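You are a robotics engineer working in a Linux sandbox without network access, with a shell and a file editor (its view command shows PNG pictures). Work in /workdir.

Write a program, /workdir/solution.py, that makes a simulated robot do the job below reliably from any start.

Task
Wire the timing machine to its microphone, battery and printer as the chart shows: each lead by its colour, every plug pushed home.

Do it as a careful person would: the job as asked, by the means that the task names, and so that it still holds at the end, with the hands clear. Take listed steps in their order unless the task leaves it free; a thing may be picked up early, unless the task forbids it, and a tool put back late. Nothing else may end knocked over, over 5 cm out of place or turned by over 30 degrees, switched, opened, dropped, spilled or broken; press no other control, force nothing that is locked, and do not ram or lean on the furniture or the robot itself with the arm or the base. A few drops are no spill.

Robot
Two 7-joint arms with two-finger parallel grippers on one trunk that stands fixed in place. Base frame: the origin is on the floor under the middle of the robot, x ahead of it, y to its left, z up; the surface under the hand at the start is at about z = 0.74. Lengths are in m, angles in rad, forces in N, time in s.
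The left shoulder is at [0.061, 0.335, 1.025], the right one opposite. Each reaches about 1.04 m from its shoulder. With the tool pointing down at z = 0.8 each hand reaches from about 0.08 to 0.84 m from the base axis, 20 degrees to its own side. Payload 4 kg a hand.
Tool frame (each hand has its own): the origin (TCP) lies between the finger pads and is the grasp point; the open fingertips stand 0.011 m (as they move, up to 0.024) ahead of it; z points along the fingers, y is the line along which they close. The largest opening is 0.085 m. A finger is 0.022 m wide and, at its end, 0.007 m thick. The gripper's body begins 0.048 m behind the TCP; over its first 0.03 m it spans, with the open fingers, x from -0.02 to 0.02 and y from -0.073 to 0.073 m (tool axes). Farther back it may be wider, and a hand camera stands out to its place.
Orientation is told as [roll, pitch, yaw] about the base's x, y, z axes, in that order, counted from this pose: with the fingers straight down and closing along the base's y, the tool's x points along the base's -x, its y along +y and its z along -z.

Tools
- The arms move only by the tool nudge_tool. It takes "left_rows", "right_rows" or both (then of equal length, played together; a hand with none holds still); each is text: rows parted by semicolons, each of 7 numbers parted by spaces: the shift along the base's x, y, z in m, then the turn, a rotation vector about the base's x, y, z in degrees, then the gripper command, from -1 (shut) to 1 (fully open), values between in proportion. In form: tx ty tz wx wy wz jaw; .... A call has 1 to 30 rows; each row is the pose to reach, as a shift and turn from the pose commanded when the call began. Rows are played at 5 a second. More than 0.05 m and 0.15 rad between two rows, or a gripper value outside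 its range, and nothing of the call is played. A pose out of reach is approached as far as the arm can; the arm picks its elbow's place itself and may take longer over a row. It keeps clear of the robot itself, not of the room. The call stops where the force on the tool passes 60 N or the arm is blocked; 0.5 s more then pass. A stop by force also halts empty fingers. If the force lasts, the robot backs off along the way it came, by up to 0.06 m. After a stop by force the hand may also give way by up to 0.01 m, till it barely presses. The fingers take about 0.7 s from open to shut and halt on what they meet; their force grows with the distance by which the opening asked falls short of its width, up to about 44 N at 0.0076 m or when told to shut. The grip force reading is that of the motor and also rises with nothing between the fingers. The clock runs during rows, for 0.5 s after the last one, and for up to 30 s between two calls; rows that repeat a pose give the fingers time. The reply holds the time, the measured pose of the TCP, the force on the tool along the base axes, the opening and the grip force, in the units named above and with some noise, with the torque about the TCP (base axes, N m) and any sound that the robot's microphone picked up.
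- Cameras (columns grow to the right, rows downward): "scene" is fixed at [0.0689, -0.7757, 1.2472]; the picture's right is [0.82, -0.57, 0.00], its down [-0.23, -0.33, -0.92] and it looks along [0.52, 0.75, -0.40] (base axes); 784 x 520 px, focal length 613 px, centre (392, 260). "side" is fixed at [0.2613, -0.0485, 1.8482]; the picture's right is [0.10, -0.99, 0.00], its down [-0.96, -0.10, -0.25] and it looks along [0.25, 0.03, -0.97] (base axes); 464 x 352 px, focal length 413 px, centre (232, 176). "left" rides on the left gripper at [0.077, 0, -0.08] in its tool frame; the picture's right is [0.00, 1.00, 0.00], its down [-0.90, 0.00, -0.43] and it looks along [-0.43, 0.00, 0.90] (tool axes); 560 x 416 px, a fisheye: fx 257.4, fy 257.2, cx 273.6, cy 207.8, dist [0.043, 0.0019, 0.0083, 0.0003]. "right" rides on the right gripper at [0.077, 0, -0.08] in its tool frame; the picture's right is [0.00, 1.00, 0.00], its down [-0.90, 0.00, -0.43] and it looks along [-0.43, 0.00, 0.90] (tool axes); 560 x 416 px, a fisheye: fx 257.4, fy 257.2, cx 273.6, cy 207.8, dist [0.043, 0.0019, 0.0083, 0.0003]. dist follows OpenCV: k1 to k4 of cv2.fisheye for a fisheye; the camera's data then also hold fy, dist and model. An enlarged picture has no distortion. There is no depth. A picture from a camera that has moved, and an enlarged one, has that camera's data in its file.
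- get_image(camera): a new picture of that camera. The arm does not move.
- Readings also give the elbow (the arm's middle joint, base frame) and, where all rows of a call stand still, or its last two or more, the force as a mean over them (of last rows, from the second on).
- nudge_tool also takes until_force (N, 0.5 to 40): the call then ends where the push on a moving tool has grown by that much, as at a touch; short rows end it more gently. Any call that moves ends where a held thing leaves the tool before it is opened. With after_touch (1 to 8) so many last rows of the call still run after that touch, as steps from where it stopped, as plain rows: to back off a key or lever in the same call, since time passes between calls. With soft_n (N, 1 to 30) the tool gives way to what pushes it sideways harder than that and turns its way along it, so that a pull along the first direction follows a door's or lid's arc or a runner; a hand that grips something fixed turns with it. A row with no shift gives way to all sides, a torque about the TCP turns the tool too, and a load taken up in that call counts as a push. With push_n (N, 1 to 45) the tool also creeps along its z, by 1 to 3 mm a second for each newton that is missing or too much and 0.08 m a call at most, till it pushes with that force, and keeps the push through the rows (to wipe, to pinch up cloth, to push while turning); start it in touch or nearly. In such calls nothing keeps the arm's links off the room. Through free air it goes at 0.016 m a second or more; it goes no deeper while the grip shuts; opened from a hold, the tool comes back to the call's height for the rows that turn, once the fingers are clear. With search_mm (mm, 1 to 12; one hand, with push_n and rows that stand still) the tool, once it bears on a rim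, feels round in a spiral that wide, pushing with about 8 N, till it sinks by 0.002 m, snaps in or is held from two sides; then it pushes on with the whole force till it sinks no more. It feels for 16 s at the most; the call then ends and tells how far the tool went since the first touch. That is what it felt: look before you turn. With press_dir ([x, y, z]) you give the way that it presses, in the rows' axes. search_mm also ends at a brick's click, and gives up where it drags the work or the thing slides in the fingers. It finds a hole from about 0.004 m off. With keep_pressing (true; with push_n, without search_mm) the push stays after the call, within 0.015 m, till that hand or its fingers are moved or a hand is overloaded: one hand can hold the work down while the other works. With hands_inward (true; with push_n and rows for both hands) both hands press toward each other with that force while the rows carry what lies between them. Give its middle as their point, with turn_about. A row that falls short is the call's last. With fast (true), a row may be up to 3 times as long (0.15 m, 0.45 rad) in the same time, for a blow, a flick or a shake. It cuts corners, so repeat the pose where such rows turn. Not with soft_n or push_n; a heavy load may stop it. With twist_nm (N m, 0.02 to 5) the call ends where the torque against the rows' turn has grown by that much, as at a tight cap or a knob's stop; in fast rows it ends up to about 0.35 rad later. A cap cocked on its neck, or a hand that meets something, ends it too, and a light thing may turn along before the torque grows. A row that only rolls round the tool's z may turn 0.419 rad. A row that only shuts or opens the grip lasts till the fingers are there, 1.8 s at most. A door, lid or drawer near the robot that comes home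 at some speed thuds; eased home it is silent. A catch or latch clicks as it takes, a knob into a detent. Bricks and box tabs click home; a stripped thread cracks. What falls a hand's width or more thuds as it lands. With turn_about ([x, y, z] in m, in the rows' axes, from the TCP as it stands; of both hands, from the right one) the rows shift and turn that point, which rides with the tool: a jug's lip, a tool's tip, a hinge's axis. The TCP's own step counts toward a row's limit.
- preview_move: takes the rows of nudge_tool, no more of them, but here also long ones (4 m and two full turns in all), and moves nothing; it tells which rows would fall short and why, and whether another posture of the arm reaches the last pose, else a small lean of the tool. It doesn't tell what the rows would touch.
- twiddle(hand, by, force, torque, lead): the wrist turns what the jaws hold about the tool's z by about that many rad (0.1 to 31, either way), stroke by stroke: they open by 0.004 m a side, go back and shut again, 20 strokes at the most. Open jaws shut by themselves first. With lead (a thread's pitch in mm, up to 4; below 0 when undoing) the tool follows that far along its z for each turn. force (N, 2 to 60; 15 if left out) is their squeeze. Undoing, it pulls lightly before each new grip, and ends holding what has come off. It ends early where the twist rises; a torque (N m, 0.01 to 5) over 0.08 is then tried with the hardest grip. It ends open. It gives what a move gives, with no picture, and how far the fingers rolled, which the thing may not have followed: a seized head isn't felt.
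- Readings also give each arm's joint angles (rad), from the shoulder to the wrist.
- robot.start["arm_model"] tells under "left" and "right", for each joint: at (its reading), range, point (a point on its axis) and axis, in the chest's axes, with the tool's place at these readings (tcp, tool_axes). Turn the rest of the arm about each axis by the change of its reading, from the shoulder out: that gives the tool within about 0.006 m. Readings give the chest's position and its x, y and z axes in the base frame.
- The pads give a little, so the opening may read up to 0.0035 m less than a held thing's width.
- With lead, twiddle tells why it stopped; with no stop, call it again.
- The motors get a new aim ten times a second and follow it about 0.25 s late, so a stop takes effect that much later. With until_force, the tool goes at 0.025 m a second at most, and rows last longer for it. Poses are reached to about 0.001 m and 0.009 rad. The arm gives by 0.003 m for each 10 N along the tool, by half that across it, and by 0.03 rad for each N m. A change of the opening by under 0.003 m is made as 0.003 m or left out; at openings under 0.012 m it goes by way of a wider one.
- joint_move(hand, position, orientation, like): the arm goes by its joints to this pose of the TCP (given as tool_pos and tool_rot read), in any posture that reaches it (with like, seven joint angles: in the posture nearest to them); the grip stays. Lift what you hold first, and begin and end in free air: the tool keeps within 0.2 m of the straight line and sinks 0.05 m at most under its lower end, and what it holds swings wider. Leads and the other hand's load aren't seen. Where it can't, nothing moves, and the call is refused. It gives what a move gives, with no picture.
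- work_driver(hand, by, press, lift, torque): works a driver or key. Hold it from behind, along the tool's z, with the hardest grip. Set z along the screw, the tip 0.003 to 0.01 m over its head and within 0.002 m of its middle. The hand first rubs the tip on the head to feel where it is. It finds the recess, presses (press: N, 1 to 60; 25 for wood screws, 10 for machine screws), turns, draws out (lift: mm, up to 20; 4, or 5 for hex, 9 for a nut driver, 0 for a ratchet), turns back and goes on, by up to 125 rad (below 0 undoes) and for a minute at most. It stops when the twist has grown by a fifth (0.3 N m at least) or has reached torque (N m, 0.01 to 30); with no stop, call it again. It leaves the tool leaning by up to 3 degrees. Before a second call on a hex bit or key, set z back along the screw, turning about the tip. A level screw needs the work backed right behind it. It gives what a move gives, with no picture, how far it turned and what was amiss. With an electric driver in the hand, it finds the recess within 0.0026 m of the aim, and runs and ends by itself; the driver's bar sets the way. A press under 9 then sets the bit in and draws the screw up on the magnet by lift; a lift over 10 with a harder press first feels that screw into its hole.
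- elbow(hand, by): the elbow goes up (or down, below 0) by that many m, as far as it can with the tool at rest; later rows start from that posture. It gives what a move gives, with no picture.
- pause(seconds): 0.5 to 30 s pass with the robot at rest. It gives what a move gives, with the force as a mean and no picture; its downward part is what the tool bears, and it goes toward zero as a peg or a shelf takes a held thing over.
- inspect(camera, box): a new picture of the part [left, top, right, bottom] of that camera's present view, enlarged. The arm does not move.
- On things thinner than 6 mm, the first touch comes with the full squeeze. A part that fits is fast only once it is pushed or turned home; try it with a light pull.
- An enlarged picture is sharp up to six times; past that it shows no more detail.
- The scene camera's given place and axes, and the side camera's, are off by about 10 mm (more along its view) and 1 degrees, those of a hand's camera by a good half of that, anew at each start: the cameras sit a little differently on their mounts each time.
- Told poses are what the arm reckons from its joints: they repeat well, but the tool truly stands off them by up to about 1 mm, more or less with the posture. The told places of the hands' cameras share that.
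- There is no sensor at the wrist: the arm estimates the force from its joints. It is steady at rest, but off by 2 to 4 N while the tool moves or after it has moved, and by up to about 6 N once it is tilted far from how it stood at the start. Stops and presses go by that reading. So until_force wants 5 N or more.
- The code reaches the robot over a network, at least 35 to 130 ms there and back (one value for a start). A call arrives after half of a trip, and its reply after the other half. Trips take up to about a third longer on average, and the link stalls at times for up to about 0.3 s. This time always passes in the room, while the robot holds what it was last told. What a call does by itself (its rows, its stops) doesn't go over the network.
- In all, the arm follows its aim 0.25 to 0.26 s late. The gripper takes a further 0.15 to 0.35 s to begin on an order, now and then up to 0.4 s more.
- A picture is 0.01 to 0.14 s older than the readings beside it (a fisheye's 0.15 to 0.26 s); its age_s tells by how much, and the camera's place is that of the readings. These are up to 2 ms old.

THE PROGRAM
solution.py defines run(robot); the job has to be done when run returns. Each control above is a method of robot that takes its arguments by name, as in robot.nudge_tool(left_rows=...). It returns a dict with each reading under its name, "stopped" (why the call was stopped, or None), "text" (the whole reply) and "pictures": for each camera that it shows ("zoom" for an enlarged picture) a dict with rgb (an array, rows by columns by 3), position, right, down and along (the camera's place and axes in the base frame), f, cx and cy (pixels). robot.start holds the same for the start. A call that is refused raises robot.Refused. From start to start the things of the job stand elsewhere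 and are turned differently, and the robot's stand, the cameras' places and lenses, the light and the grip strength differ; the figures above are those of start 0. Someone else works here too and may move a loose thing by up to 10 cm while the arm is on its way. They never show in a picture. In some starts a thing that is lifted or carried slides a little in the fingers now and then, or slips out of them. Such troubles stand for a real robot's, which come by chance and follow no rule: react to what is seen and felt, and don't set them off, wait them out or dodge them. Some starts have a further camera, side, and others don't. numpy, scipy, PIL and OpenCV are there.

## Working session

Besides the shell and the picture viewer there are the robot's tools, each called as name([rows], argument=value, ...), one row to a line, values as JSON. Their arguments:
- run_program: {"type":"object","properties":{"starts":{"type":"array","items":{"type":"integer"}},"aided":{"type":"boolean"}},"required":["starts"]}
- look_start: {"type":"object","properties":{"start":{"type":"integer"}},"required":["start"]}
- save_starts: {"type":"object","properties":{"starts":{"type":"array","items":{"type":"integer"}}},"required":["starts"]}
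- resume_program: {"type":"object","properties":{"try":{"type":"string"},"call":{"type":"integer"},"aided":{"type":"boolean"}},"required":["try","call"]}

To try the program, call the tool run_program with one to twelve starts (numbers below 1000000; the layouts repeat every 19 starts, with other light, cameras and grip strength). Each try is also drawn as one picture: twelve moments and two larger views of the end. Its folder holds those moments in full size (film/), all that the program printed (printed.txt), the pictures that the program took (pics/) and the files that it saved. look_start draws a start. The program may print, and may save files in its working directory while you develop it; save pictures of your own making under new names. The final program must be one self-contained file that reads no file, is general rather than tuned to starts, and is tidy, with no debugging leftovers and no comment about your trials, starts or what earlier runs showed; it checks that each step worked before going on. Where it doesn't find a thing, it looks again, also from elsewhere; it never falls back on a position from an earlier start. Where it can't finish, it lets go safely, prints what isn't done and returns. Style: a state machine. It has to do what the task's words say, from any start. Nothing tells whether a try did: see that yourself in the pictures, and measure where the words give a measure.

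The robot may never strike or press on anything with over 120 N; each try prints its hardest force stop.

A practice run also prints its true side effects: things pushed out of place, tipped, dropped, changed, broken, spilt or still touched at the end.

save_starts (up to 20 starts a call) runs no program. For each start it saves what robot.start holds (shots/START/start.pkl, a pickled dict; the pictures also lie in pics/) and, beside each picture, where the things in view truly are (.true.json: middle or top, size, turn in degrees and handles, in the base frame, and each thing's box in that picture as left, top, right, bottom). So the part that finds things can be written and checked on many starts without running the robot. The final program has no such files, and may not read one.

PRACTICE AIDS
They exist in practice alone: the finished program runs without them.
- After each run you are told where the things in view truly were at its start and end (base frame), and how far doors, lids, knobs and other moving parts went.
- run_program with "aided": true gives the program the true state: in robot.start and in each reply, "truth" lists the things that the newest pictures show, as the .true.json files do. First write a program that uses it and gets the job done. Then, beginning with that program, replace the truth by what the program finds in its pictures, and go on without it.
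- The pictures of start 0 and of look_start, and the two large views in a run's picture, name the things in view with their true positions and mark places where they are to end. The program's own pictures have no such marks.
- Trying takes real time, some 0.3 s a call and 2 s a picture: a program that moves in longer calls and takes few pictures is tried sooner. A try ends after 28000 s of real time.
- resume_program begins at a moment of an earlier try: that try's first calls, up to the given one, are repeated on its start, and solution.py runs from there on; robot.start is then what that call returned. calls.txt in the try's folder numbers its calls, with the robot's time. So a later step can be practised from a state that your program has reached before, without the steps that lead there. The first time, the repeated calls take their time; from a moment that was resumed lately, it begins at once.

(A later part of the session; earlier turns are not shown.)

run_program(starts=[0,3,9,17], aided=true)

```text
start 0: the program ran to its end; ended at 1919 s after 1100 calls; force stops 0; side effects: tm white lead a is still touched; picture: runs/011_start0/film.png
truly, at the start (base frame, m): yellow lead middle [0.413, 0.278, 0.743]; yellow plug middle [0.522, 0.316, 0.746], turned -92.0 degrees; yellow plug middle [0.519, 0.232, 0.746], turned -92.0 degrees; blue lead middle [0.414, 0.135, 0.743]; blue plug middle [0.526, 0.153, 0.746], turned -103.0 degrees; blue plug middle [0.508, 0.071, 0.746], turned -103.0 degrees; red lead middle [0.422, -0.05, 0.743]; red plug middle [0.511, 0.018, 0.746], turned -74.0 degrees; red plug middle [0.533, -0.063, 0.746], turned -74.0 degrees; white lead middle [0.43, -0.166, 0.743]; white plug middle [0.536, -0.129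, 0.745], turned -93.0 degrees; white plug middle [0.532, -0.213, 0.745], turned -93.0 degrees; green lead middle [0.357, -0.309, 0.742]; green plug middle [0.452, -0.248, 0.746], turned -80.0 degrees; green plug middle [0.467, -0.331, 0.746], turned -80.0 degrees; battery pack middle [0.714, -0.152, 0.775], turned -84.0 degrees
truly, at the end (base frame, m): yellow lead middle [0.593, 0.22, 0.772]; yellow plug middle [0.732, 0.26, 0.78], turned -99.0 degrees; yellow plug middle [0.641, 0.12, 0.78], turned -90.0 degrees; blue lead middle [0.582, 0.167, 0.76]; blue plug middle [0.716, 0.211, 0.78], turned -103.0 degrees; blue plug middle [0.632, 0.07, 0.78], turned -92.0 degrees; red lead middle [0.559, -0.08, 0.76]; red plug middle [0.63, 0.019, 0.78], turned -89.0 degrees; red plug middle [0.673, -0.144, 0.78], turned -74.0 degrees; white lead middle [0.562, -0.155, 0.76]; white plug middle [0.616, -0.03, 0.78], turned -90.0 degrees; white plug middle [0.668, -0.272, 0.78], turned -99.0 degrees; green lead middle [0.576, -0.259, 0.76]; green plug middle [0.689, -0.194, 0.78], turned -74.0 degrees; green plug middle [0.662, -0.324, 0.78], turned -97.0 degrees; timing machine middle [0.7, 0.045, 0.811], turned -90.0 degrees
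Traceback (most recent call last):
  File "solution.py", line 1765, in run
    w.run()
    ~~~~~^^
  File "solution.py", line 1243, in run
    state = getattr(self, state.name.lower())()
  File "solution.py", line 1537, in enter
    hand.go(*at(-gap), step=0.004)
    ~~~~~~~^^^^^^^^^^^^^^^^^^^^^^^
  File "solution.py", line 728, in go
    reply = self.robot.nudge_tool(**{f"{self.name}_rows": rows}, **options)
  File "solution.py", line 1735, in g
    if len(s.log) > _CAP: raise RuntimeError('call cap')
                          ^^^^^^^^^^^^^^^^^^^^^^^^^^^^^^
RuntimeError: call cap

start 3: the program ran to its end; ended at 1824 s after 1100 calls; force stops 0; side effects: tm yellow lead b is still touched; picture: runs/011_start3/film.png
truly, at the start (base frame, m): yellow lead middle [0.353, 0.326, 0.743]; yellow plug middle [0.469, 0.333, 0.747], turned -108.0 degrees; yellow plug middle [0.443, 0.253, 0.746], turned -108.0 degrees; blue lead middle [0.446, 0.342, 0.743]; blue plug middle [0.558, 0.361, 0.746], turned -102.0 degrees; blue plug middle [0.54, 0.279, 0.746], turned -102.0 degrees; red lead middle [0.446, 0.085, 0.744]; red plug middle [0.536, 0.151, 0.746], turned -78.0 degrees; red plug middle [0.557, 0.07, 0.746], turned -76.0 degrees; white lead middle [0.435, 0.061, 0.743]; white plug middle [0.537, 0.115, 0.745], turned -81.0 degrees; white plug middle [0.539, 0.031, 0.745], turned -84.0 degrees; green lead middle [0.444, -0.131, 0.743]; green plug middle [0.548, -0.088, 0.746], turned -89.0 degrees; green plug middle [0.549, -0.172, 0.746], turned -89.0 degrees; strip printer middle [0.667, -0.138, 0.787], turned -96.0 degrees
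truly, at the end (base frame, m): yellow lead middle [0.504, 0.353, 0.753]; yellow plug middle [0.669, 0.414, 0.78], turned -84.0 degrees; yellow plug middle [0.48, 0.238, 0.748], turned -107.0 degrees; blue lead middle [0.562, 0.296, 0.761]; blue plug middle [0.671, 0.364, 0.78], turned -87.0 degrees; blue plug middle [0.654, 0.227, 0.78], turned -87.0 degrees; red lead middle [0.554, 0.109, 0.76]; red plug middle [0.656, 0.177, 0.779], turned -87.0 degrees; red plug middle [0.65, 0.033, 0.779], turned -97.0 degrees; white lead middle [0.548, 0.017, 0.763]; white plug middle [0.658, 0.127, 0.78], turned -85.0 degrees; white plug middle [0.602, -0.11, 0.78], turned -95.0 degrees; green lead middle [0.525, -0.075, 0.759]; green plug middle [0.644, -0.019, 0.779], turned -96.0 degrees; green plug middle [0.599, -0.162, 0.779], turned -95.0 degrees; timing machine middle [0.724, 0.206, 0.811], turned -87.0 degrees
solution.py", line 1243, in run
    state = getattr(self, state.name.lower())()
  File "solution.py", line 1662, in free
    self.relay(poses, opening, goal)
    ~~~~~~~~~~^^^^^^^^^^^^^^^^^^^^^^
  File "solution.py", line 1696, in relay
    hand.go(opening=opening + 0.002)
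    ~~~~~~~^^^^^^^^^^^^^^^^^^^^^^^^^
  File "solution.py", line 728, in go
    reply = self.robot.nudge_tool(**{f"{self.name}_rows": rows}, **options)
  File "solution.py", line 1735, in g
    if len(s.log) > _CAP: raise RuntimeError('call cap')
                          ^^^^^^^^^^^^^^^^^^^^^^^^^^^^^^
RuntimeError: call cap

start 9: the program ran to its end; ended at 85 s after 70 calls; force stops 0; side effects: none; picture: runs/011_start9/film.png
truly, at the start (base frame, m): yellow lead middle [0.469, 0.201, 0.743]; yellow plug middle [0.551, 0.284, 0.746], turned -66.0 degrees; yellow plug middle [0.584, 0.207, 0.746], turned -64.0 degrees; blue lead middle [0.453, 0.091, 0.743]; blue plug middle [0.564, 0.119, 0.746], turned -93.0 degrees; blue plug middle [0.553, 0.05, 0.746], turned -94.0 degrees; red lead middle [0.534, -0.103, 0.743]; red plug middle [0.643, -0.084, 0.746], turned -99.0 degrees; red plug middle [0.629, -0.167, 0.746], turned -105.0 degrees; white lead middle [0.538, -0.095, 0.745]; white plug middle [0.639, -0.05, 0.745], turned -89.0 degrees; white plug middle [0.643, -0.134, 0.745], turned -90.0 degrees; green lead middle [0.521, -0.289, 0.743]; green plug middle [0.634, -0.282, 0.746], turned -109.0 degrees; green plug middle [0.606, -0.362, 0.746], turned -109.0 degrees; timing machine middle [0.754, 0.036, 0.811], turned -96.0 degrees
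truly, at the end (base frame, m): yellow lead middle [0.469, 0.201, 0.743]; yellow plug middle [0.551, 0.284, 0.746], turned -66.0 degrees; yellow plug middle [0.584, 0.207, 0.746], turned -64.0 degrees; blue lead middle [0.453, 0.091, 0.743]; blue plug middle [0.564, 0.119, 0.746], turned -93.0 degrees; blue plug middle [0.553, 0.05, 0.746], turned -94.0 degrees; red lead middle [0.534, -0.103, 0.743]; red plug middle [0.643, -0.084, 0.746], turned -99.0 degrees; red plug middle [0.629, -0.167, 0.746], turned -105.0 degrees; white lead middle [0.538, -0.095, 0.745]; white plug middle [0.639, -0.05, 0.745], turned -89.0 degrees; white plug middle [0.643, -0.134, 0.745], turned -90.0 degrees; green lead middle [0.521, -0.289, 0.743]; green plug middle [0.634, -0.282, 0.746], turned -109.0 degrees; green plug middle [0.606, -0.362, 0.746], turned -109.0 degrees; microphone stand middle [0.808, 0.242, 0.797], turned -58.0 degrees
Traceback (most recent call last):
  File "solution.py", line 1765, in run
    w.run()
    ~~~~~^^
  File "solution.py", line 1243, in run
    state = getattr(self, state.name.lower())()
  File "solution.py", line 1285, in make_room
    if self.descend(*grip):
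       ~~~~~~~~~~~~^^^^^^^
  File "solution.py", line 1441, in descend
    hand.go(tcp + (hand.tcp - tcp) @ up * up, axes)
    ^^^^^^^
AttributeError: 'NoneType' object has no attribute 'go'

start 17: the program ran to its end; ended at 87 s after 72 calls; force stops 0; side effects: none; picture: runs/011_start17/film.png
truly, at the start (base frame, m): yellow lead middle [0.37, 0.229, 0.743]; yellow plug middle [0.432, 0.323, 0.746], turned -51.0 degrees; yellow plug middle [0.485, 0.258, 0.746], turned -51.0 degrees; blue lead middle [0.311, 0.142, 0.743]; blue plug middle [0.414, 0.19, 0.746], turned -80.0 degrees; blue plug middle [0.418, 0.118, 0.746], turned -83.0 degrees; red lead middle [0.345, 0.044, 0.743]; red plug middle [0.455, 0.064, 0.746], turned -100.0 degrees; red plug middle [0.438, -0.018, 0.746], turned -100.0 degrees; white lead middle [0.283, -0.144, 0.742]; white plug middle [0.368, -0.072, 0.745], turned -72.0 degrees; white plug middle [0.394, -0.152, 0.745], turned -72.0 degrees; green lead middle [0.334, -0.252, 0.743]; green plug middle [0.438, -0.208, 0.746], turned -89.0 degrees; green plug middle [0.439, -0.292, 0.746], turned -89.0 degrees; battery pack middle [0.561, -0.094, 0.775], turned -86.0 degrees
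truly, at the end (base frame, m): yellow lead middle [0.37, 0.229, 0.743]; yellow plug middle [0.432, 0.323, 0.746], turned -51.0 degrees; yellow plug middle [0.485, 0.258, 0.746], turned -51.0 degrees; blue lead middle [0.311, 0.142, 0.743]; blue plug middle [0.414, 0.19, 0.746], turned -80.0 degrees; blue plug middle [0.418, 0.118, 0.746], turned -83.0 degrees; red lead middle [0.345, 0.044, 0.743]; red plug middle [0.455, 0.064, 0.746], turned -100.0 degrees; red plug middle [0.438, -0.018, 0.746], turned -100.0 degrees; white lead middle [0.283, -0.144, 0.742]; white plug middle [0.368, -0.072, 0.745], turned -72.0 degrees; white plug middle [0.394, -0.152, 0.745], turned -72.0 degrees; green lead middle [0.334, -0.252, 0.743]; green plug middle [0.438, -0.208, 0.746], turned -89.0 degrees; green plug middle [0.439, -0.292, 0.746], turned -89.0 degrees; microphone stand middle [0.617, 0.278, 0.797], turned -88.0 degrees
Traceback (most recent call last):
  File "solution.py", line 1765, in run
    w.run()
    ~~~~~^^
  File "solution.py", line 1243, in run
    state = getattr(self, state.name.lower())()
  File "solution.py", line 1285, in make_room
    if self.descend(*grip):
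       ~~~~~~~~~~~~^^^^^^^
  File "solution.py", line 1441, in descend
    hand.go(tcp + (hand.tcp - tcp) @ up * up, axes)
    ^^^^^^^
AttributeError: 'NoneType' object has no attribute 'go'
```

```bash
cd /workdir; ls runs | tail -5; grep -v "survey\|^[0-9]* search\|np.float\|^left\|^right\|descend\| locate \|== \(CARRY\|AIM\|ENTER\|DRIVE\|RELEASE\|VERIFY\|BRACE\|CHOOSE\|GRASP\)" runs/011_start0/dbg.txt | sed -n 14,120p | cut -c1-170
```

```text
010_start6
011_start0
011_start17
011_start3
011_start9
67 9 [ 4.949  4.616  3.999 -6.717  8.205 -3.017] 0.5800 [0.634 0.037 0.056 0.001]
70 8 [ 4.122  3.721  4.25  -6.733 12.039 -3.236] 0.8200 [0.634 0.037 0.057 0.001]
73 9 [ 5.356  3.893  4.916 -3.787  8.513 -2.067] 0.9600 [ 0.633  0.037  0.055 -0.   ]
76 9 [  4.298   1.852   5.011 -10.788  12.453  -2.078] 1.0200 [ 0.633  0.037  0.054 -0.   ]
78 == SCAN None None None
86 == INSPECT yellow 1 right
91 overhead [ 0.524  0.232  0.746 -0.035  0.   ] 0.9706 True
92 stance right [27.  0.] 12
96 near [-0.252 -0.483  0.632] [-0.063  0.083] 1.0000
101 held 0.013 [-0.949  0.003 -0.499] [ 0.062 -0.355] 1.0000
104 carried True 0.013 [ 0.406 -0.191  0.088] [ 2.03 -0.69  2.05]
108 touch [-0.252  0.246  0.124] [-1.79  1.52  7.12]
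108   bear left [ 1.79 -1.52 -7.12] [0. 0. 0.] [0. 0. 0.]
109   bear left [-1.7  -0.95 -4.35] [-3.02   0.171 -6.313] [0. 0. 0.]
110   bear left [ -5.33  -0.21 -12.22] [ -5.245   0.224 -12.949] [-0.3  0.1  0.1]
111   bear left [ -5.9   -1.44 -20.  ] [ -7.237   0.101 -19.659] [-0.5  0.1  0.1]
112   bear left [ -8.61  -0.91 -26.44] [ -9.715   0.367 -25.959] [-0.9  0.5  0.1]
113   bear left [ -9.08  -0.68 -30.88] [-11.246   0.447 -30.005] [-1.   0.6  0.1]
114   bear left [-12.31  -0.39 -33.86] [-12.611   0.446 -32.497] [-1.2  0.7  0.1]
115 brace True [-0.075  0.075  0.142] [ 0.138 -0.018 -0.99 ] [-0.786 -0.61  -0.098]
115 braced
116 socket [0.075 0.109 0.276] 0.9898
116 held 0.013 [-0.317  0.026 -0.693] [ 0.073 -0.156] 1.0000
119   before [-2.612 -0.497  0.468] [-0.188  0.06 ]
120 entry (0, 0) [ 7.191 -0.043  0.025] [-0.386  0.471 -0.8  ] False
121   drive 22 [ 0.651  0.473 -0.62 ] [ 1.247  0.105 -2.4  ] [ 0.7 -0.2  2.2] True True
122   drive 30 [ 6.01   2.618 -1.491] [13.021  1.009 -4.95 ] [ 0.62 -0.35  2.54] True False
123 unloaded [ 5.211 -2.026 -3.24 ]
133 examine yellow 1 [ 1.283  0.197 -0.13 ] [0.005 0.014] 1.0000
133 == INSPECT yellow 0 left
140 overhead [0.526 0.32  0.746 0.99  0.   ] 1.0000 True
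141 stance left [20.  0.] 12
145 near [ 1.36   0.088 -0.352] [-0.243  0.34 ] 1.0000
150 held 0.013 [-1.533 -1.124 -0.091] [ 0.097 -1.832] 1.0000
153 carried True 0.013 [0.166 0.08  0.52 ] [ 1.54 -1.18 -0.76]
158 touch [ 0.18   0.177 -2.381] [-2.32 -3.14  4.42]
158   bear right [ 2.32  3.14 -4.42] [0. 0. 0.] [0. 0. 0.]
159   bear right [ 0.66  2.69 -9.02] [-2.896 -0.479 -6.355] [-0.2 -0.2  0. ]
160   bear right [ -0.88   2.04 -12.36] [ -5.872  -0.933 -12.674] [-0.5 -0.4 -0.1]
161   bear right [ -2.48   1.41 -16.24] [ -8.857  -1.285 -18.996] [-0.9 -0.8 -0.2]
162   bear right [ -3.94   2.58 -22.16] [-11.899  -1.517 -25.297] [-1.1 -0.9 -0.2]
163 brace False [-0.024  0.057  0.114] [ 0.331  0.442 -0.834] [0.919 0.047 0.39 ]
172 touch [ 0.266 -0.293 -2.073] [-2.35 -0.8   6.43]
172   bear right [ 2.35  0.8  -6.43] [0. 0. 0.] [0. 0. 0.]
173   bear right [ -0.7   -0.53 -11.72] [-3.059 -0.038 -6.296] [-0.3 -0.1  0. ]
174   bear right [ -1.64  -0.04 -16.98] [ -6.021   0.237 -12.633] [-0.5 -0.2  0. ]
175   bear right [ -4.85  -0.39 -21.4 ] [ -9.344   0.427 -18.79 ] [-0.8 -0.2 -0.1]
176   bear right [ -6.09   0.4  -26.1 ] [-12.192   0.777 -24.6  ] [-1.  -0.3 -0.1]
177 brace False [0.024 0.057 0.114] [ 0.254  0.338 -0.906] [-0.181  0.937  0.299]
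181 NOT BRACED
182 socket [-0.111 -0.286 -0.222] 0.9811
182 held 0.013 [-1.097 -1.167 -0.294] [ 0.113 -1.548] 1.0000
185   before [-3.074  0.378  0.144] [0.188 0.053]
186 entry (0, 0) [ 7.513 -0.073  0.091] [ 0.995  0.127 -1.8  ] False
187   drive 22 [ 8.766  0.218 -0.373] [12.037 -1.157 -3.82 ] [0.13 0.2  1.21] False False
188 unloaded [ 4.718 -0.479 -1.91 ]
195 examine yellow 0 [-8.561 -0.192  0.03 ] [0.011 0.013] 1.0000
195 == REGRIP yellow 0 left
201 near [-0.831  1.85   0.309] [-0.042 -0.156] 1.0000
206 held 0.014 [-0.032  0.026 -0.11 ] [-0.055 -0.126] 1.0000
211 touch [ 0.213  0.139 -0.976] [ 0.74 -2.46  2.25]
211   bear left [-0.74  2.46 -2.25] [0. 0. 0.] [0. 0. 0.]
212   bear left [-3.99  1.27 -9.59] [-2.263 -0.276 -6.618] [-0.3 -0.1  0. ]
213   bear left [ -3.72   0.69 -17.04] [ -4.371  -0.347 -13.293] [-0.5 -0.2 -0.1]
214   bear left [ -5.96   0.69 -25.71] [ -7.196  -0.262 -19.697] [-0.8  0.  -0.2]
215   bear left [ -9.03   0.62 -30.11] [ -9.647  -0.164 -23.999] [-1.   0.  -0.2]
216   bear left [-12.25   0.24 -33.77] [-11.024  -0.042 -26.76 ] [-1.2  0.1 -0.2]
217   bear left [-12.01   0.13 -35.15] [-11.274   0.213 -28.241] [-1.2  0.1 -0.2]
217 brace True [-0.024  0.057  0.114] [ 0.039 -0.134 -0.99 ] [-0.483 -0.87   0.098]
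217 braced
218   drive 22 [-9.227  2.464 -0.129] [ 2.459  1.588 -0.61 ] [ 0.1 -2.2  3.4] False True
219   drive 30 [ 7.182  6.512 -0.548] [16.145  2.279 -3.24 ] [-0.34 -0.68  1.01] False False
220   drive 38 [22.697  6.007 -0.402] [14.959  1.78  -2.21 ] [-0.27 -0.58 -0.16] False False
221 unloaded [ 6.369 -3.776 -0.62 ]
233 not followed microphone None
233 NOT LOCATED microphone
235 not followed microphone None
236 examine yellow 0 [-7.327 -0.27  -0.165] [0.013 0.021] 1.0000
236 == REGRIP yellow 0 right
242 near [-1.25   1.414  0.351] [ 0.158 -0.689] 1.0000
247 held 0.013 [-0.745  0.021  0.225] [ 0.012 -0.062] 1.0000
252 touch [-0.396  0.107  0.021] [ 1.62 -0.29  3.67]
252   bear left [-1.62  0.29 -3.67] [0. 0. 0.] [0. 0. 0.]
253   bear left [ -2.04  -0.38 -11.63] [-2.184  0.256 -6.646] [ 0.  -0.1  0.1]
254   bear left [ -7.7   -0.13 -18.06] [ -4.843   0.744 -13.103] [-0.3  0.   0.1]
255   bear left [ -8.48   1.05 -26.13] [ -6.602   1.335 -19.852] [-0.5  0.1  0.1]
256   bear left [ -9.88   0.54 -30.95] [ -8.149   1.532 -24.007] [-0.4  0.3  0.1]
257   bear left [-10.88   0.93 -34.31] [ -9.206   1.908 -26.474] [-0.5  0.3  0.1]
258   bear left [-10.6    0.87 -35.52] [ -9.913   2.147 -27.766] [-0.5  0.3  0.1]
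258 brace True [-0.024  0.057  0.114] [ 0.098 -0.099 -0.99 ] [-0.709 -0.705 -0.   ]
258 braced
259   drive 22 [-9.108  2.31   0.044] [3.579 3.048 1.   ] [-0.4 -2.2  4.6] False True
260   drive 30 [ 7.125  6.558 -0.239] [13.104  1.589  0.65 ] [-1.37 -2.47  1.2 ] False False
261   drive 38 [24.951  6.157 -0.291] [11.488  0.732  0.66 ] [-1.35 -2.5   0.76] False False
262 unloaded [ 5.489 -3.274  1.19 ]
274 not followed microphone None
274 NOT LOCATED microphone
276 not followed microphone None
276 NOT LOCATED microphone
278 not followed microphone None
278 NOT LOCATED microphone
285 examine yellow 0 [-5.06  -0.47   0.024] [0.016 0.01 ] 1.0000
285 == REGRIP yellow 0 right
291 near [-1.166  1.532  0.754] [-0.267 -0.218] 1.0000
296 held 0.014 [-0.043 -0.037 -0.586] [-0.009  0.377] 1.0000
301 touch [ 0.314 -0.638 -1.365] [-2.96  0.59  6.27]
301   bear left [ 2.96 -0.59 -6.27] [0. 0. 0.] [0. 0. 0.]
```

```bash
cd /workdir && ls && wc -l src/*.py && cat src/d_hand.py
```

```text
ba0.py
ba1.py
ba2.py
base0.py
cal0.pkl
dev.py
ed.py
exp1.py
exp2.py
exp3.py
fits.py
flt.sh
layouts.py
lg.py
mk.sh
pics
runs
sheet.py
shots
show.py
solution.py
src
src_v1
src_v2
start0
t1.py
t10.py
t11.py
t12.py
t13.py
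t14.py
t15.py
t16.py
t17.py
t18.py
t19.py
t2.py
t20.py
t21.py
t22.py
t23.py
t24.py
t25.py
t26.py
t27.py
t28.py
t29.py
t3.py
t30.py
t31.py
t32.py
t33.py
t4.py
t5.py
t6.py
t7.py
t8.py
t9.py
v
viz.py
   88 src/a_core.py
  239 src/b_front.py
  304 src/c_plug.py
  201 src/d_hand.py
  320 src/e_bench.py
  572 src/f_job.py
   22 src/x_collect.py
   22 src/x_rec.py
   25 src/x_run.py
 1793 total


# ---------------------------------------------------------------- the hands

FULL_OPENING = 0.085
CLEAR_HEIGHT = TABLE + 0.19
UPPER_ARM, FOREARM, WRIST_TO_TOOL = 0.42, 0.314, 0.31
GIVE = 0.00035
ELBOW_OUT = [-0.6, 0.9, -1.45, 1.7, 1.2, 1.4, 1.9]


def hand_outline(opening):
    """Points on the outside of the gripper, its camera and the wrist, in tool axes."""
    slices = [(0.024, 0.011, opening / 2 + 0.007), (0.008, 0.012, opening / 2 + 0.015),
              (-0.010, 0.014, opening / 2 + 0.018), (-0.027, 0.016, opening / 2 + 0.032),
              (-0.046, 0.016, opening / 3 + 0.047), (-0.064, 0.016, opening / 8 + 0.063),
              (-0.080, 0.016, opening / 8 + 0.061)]
    points = [(i * x, j * y, z) for z, x, y in slices for i in (-1, 1) for j in (-1, -0.5, 0, 0.5, 1)]
    points += [(x * np.cos(a), y * np.sin(a), z) for a in np.radians(np.arange(0, 360, 30))
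               for z, x, y in [(z, 0.038, 0.043) for z in (-0.075, -0.10, -0.125)]
               + [(z, 0.047, 0.047) for z in (-0.15, -0.19, -0.23, -0.27, -0.31)]]
    points += [CAMERA_PLACE + 0.022 * np.array([i, j, k]) for i in (-1, 1) for j in (-1, 1) for k in (-1, 1)]
    return np.array(points)


def hand_distance(points, tcp, axes):
    """How far points are from a hand that holds a plug, taken as rounded bars: fingers, knuckles, wrist, camera."""
    local = (points - tcp) @ axes
    bars = [((0, 0, -0.04), (0, 0, 0.008), 0.026), ((0, -0.046, -0.055), (0, 0.046, -0.055), 0.029),
            ((0, 0, -0.31), (0, 0, -0.11), 0.048), (CAMERA_PLACE, CAMERA_PLACE, 0.035)]
    return np.min([np.linalg.norm(local - np.clip(local, low, high), axis=-1) - radius
                   for low, high, radius in bars], 0)


class Hand:
    """One arm with its gripper and camera."""

    def __init__(self, robot, name, readings):
        self.robot, self.name, self.readings = robot, name, readings
        self.side = 1 if name == "left" else -1
        self.shoulder = np.array([0.061, 0.335 * self.side, 1.025])
        self.berth = np.array([0.44, 0.48 * self.side, TABLE + 0.33])
        self.lens = robot.start["pictures"][name]
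        self.opening = FULL_OPENING
        self.mount, self.lift = np.zeros(6), 0.0
        self.mat_tint = None
        self.parked = False
        self.snapped = False
        self.strain = np.zeros(3)

    def note(self, reply):
        self.readings.clear()
        self.readings.update(reply)

    def read(self, key):
        return np.array(self.readings[f"{self.name}_{key}"])

    @property
    def tcp(self):
        return self.read("tool_pos") - self.lift * UP

    @property
    def axes(self):
        return Rotation.from_euler("xyz", self.read("tool_rot")).as_matrix() @ FINGERS_DOWN

    @property
    def force(self):
        return np.array(self.readings.get(f"{self.name}_mean force", self.read("contact_force")))

    def slack(self, *poses):
        """How much room the arm has at the worst of these poses, before it is fully folded, stretched or twisted."""
        tcp, axes = (np.array(part) for part in zip(*poses))
        span = tcp - WRIST_TO_TOOL * axes[..., 2] - self.shoulder
        length = np.linalg.norm(span, axis=-1, keepdims=True)
        along = span / length
        left = np.cross(UP, along) / np.linalg.norm(along[..., :2], axis=-1, keepdims=True)
        elbow = 0.766 * self.side * left + 0.643 * np.cross(along, left)
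        bend = np.arccos(np.clip((length ** 2 + FOREARM ** 2 - UPPER_ARM ** 2) / (2 * length * FOREARM), -1, 1))
        forearm = np.cos(bend) * along - np.sin(bend) * elbow
        twist = np.arctan2(-self.side * (forearm * axes[..., 1]).sum(-1), (forearm * axes[..., 0]).sum(-1))
        return np.min([length[..., 0] - 0.25, 0.715 - length[..., 0], 0.1 * (2.1 - abs(wrap(twist - 1.0)))], (0, 1))

    def row(self, shift, turn):
        return " ".join(f"{value:.5f}" for value in (*shift, *np.degrees(turn), 2 * self.opening / FULL_OPENING - 1))

    def go(self, tcp=None, axes=None, opening=None, step=0.045, pace=0.12, rest=2, **options):
        """Move straight to a pose, in rows of one step and one pace of turning at most. Returns the last reply."""
        shift = np.zeros(3) if tcp is None else tcp - self.tcp
        turn = np.zeros(3) if axes is None else Rotation.from_matrix(axes @ self.axes.T).as_rotvec()
        self.opening = self.opening if opening is None else opening
        count = max(np.linalg.norm(shift) / step, np.linalg.norm(turn) / pace, 1)
        calls = int(np.ceil(count / 25))
        count = int(np.ceil(count / calls))
        for call in range(calls):
            shares = [i / count for i in range(1, count + 1)] + [1.0] * (rest if call == calls - 1 else 0)
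            rows = ";".join(self.row(shift * share / calls, turn * share / calls) for share in shares)
            reply = self.robot.nudge_tool(**{f"{self.name}_rows": rows}, **options)
            self.note(reply)
            self.parked = False
            self.snapped |= "snap" in str(reply.get("heard"))
            if reply["stopped"]:
                break
        return reply

    def shift(self, by, **options):
        return self.go(self.tcp + by, **options)

    def feel(self, tcp, axes=None, step=0.012, limit=7):
        """Move to a pose unless something keeps holding the hand back. Returns whether it got there."""
        for attempt in range(4):
            start = self.tcp
            if not self.go(tcp, axes, step=step, until_force=limit)["stopped"]:
                return True
            dbg('FELT', self.name, self.tcp, tcp, self.force)  #DBG
            if attempt and np.linalg.norm(self.tcp - start) < 0.02:
                break
        return False

    def bear(self, load, unloaded):
        """Lean on what the hand touches until it exerts a force. Returns whether it does, without slipping."""
        start = self.tcp
        for _ in range(7):
            missing = load + self.force - unloaded
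            dbg('  bear', self.name, unloaded - self.force, self.strain * 1000, (self.tcp - start) * 1000)  #DBG
            if np.linalg.norm(self.tcp - start) > 0.009:
                return False
            if np.linalg.norm(missing) < 4:
                break
            step = GIVE * missing * min(1.0, 20 / np.linalg.norm(missing))
            self.strain += step
            if self.shift(step, step=0.004, rest=3)["stopped"]:
                return False
        return np.linalg.norm(load + self.force - unloaded) < 12

    def relax(self):
        """Stop leaning."""
        if self.strain.any():
            self.shift(-self.strain, step=0.005, rest=0)
            self.strain = np.zeros(3)

    def is_at(self, tcp, axes, within=0.003):
        turn = Rotation.from_matrix(axes @ self.axes.T).magnitude()
        return np.linalg.norm(tcp - self.tcp) < within and turn < 10 * within

    def rise(self):
        if self.tcp[2] < CLEAR_HEIGHT - 0.01:
            self.shift((CLEAR_HEIGHT - self.tcp[2]) * UP, rest=0)

    def travel(self, tcp, axes, **options):
        """Go to a pose by way of the height that clears every device."""
        self.rise()
        if tcp[2] < CLEAR_HEIGHT - 0.01:
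            self.go(np.array([*tcp[:2], CLEAR_HEIGHT]), axes, rest=0, **options)
        self.go(tcp, axes, **options)

    def reaches(self, *poses):
        """Whether the arm can go from where it stands through these poses."""
        rows = ";".join(self.row(tcp - self.tcp, Rotation.from_matrix(axes @ self.axes.T).as_rotvec())
                        for tcp, axes in poses)
        try:
            return "fall short" not in self.robot.preview_move(**{f"{self.name}_rows": rows})["text"]
        except self.robot.Refused:
            return False

    def park(self):
        """Stand aside, high up, with the elbow out so that the wrist has room to turn."""
        if self.parked:
            return
        self.relax()
        self.rise()
        self.go(self.berth, tool_axes(0.0), rest=0)
        try:
            self.note(self.robot.joint_move(hand=self.name, position=self.berth.tolist(),
                                            orientation=[0.0, 0.0, 0.0], like=ELBOW_OUT))
        except self.robot.Refused:
            pass
        self.parked = True

    def below(self, eye, axes):
        """The tool position that puts the camera at a point."""
        return eye - axes @ (CAMERA_PLACE + self.mount[:3] @ CAMERA_AXES)

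    def look(self, points):
        """An enlarged picture of the part of the camera's view that holds these points."""
        pixels = View(self.lens, self.tcp, self.axes, self.mount).project(points)
        size = np.array(self.lens["rgb"].shape[1::-1])
        low = np.clip(pixels.min(0), 0, size - 41)
        high = np.clip(pixels.max(0), low + 40, size - 1)
        reply = self.robot.inspect(camera=self.name, box=[int(value) for value in (*low, *high)])
        return View(reply["pictures"]["zoom"], self.tcp, self.axes, self.mount)

    def calibrate(self, device, sightings):
        """Fit the camera's mount and a device's pose to several views of it. Returns the misfit left."""
        def cost(p):
            misfits = [device.misfit(view.remount(p[:6]), seen, p[6:]) for view, seen in sightings]
            return np.concatenate([*misfits, p[:6] / np.repeat([0.004, 0.006], 3), p[9:] / 0.0005])

        scale = [0.001] * 3 + [0.004] * 3 + [0.001, 0.001, 0.01, 0.001]
        fit = least_squares(cost, [*self.mount, *device.pose], loss="soft_l1", x_scale=scale)
        self.mount, device.pose = fit.x[:6], fit.x[6:]
        return np.median(abs(fit.fun))
```

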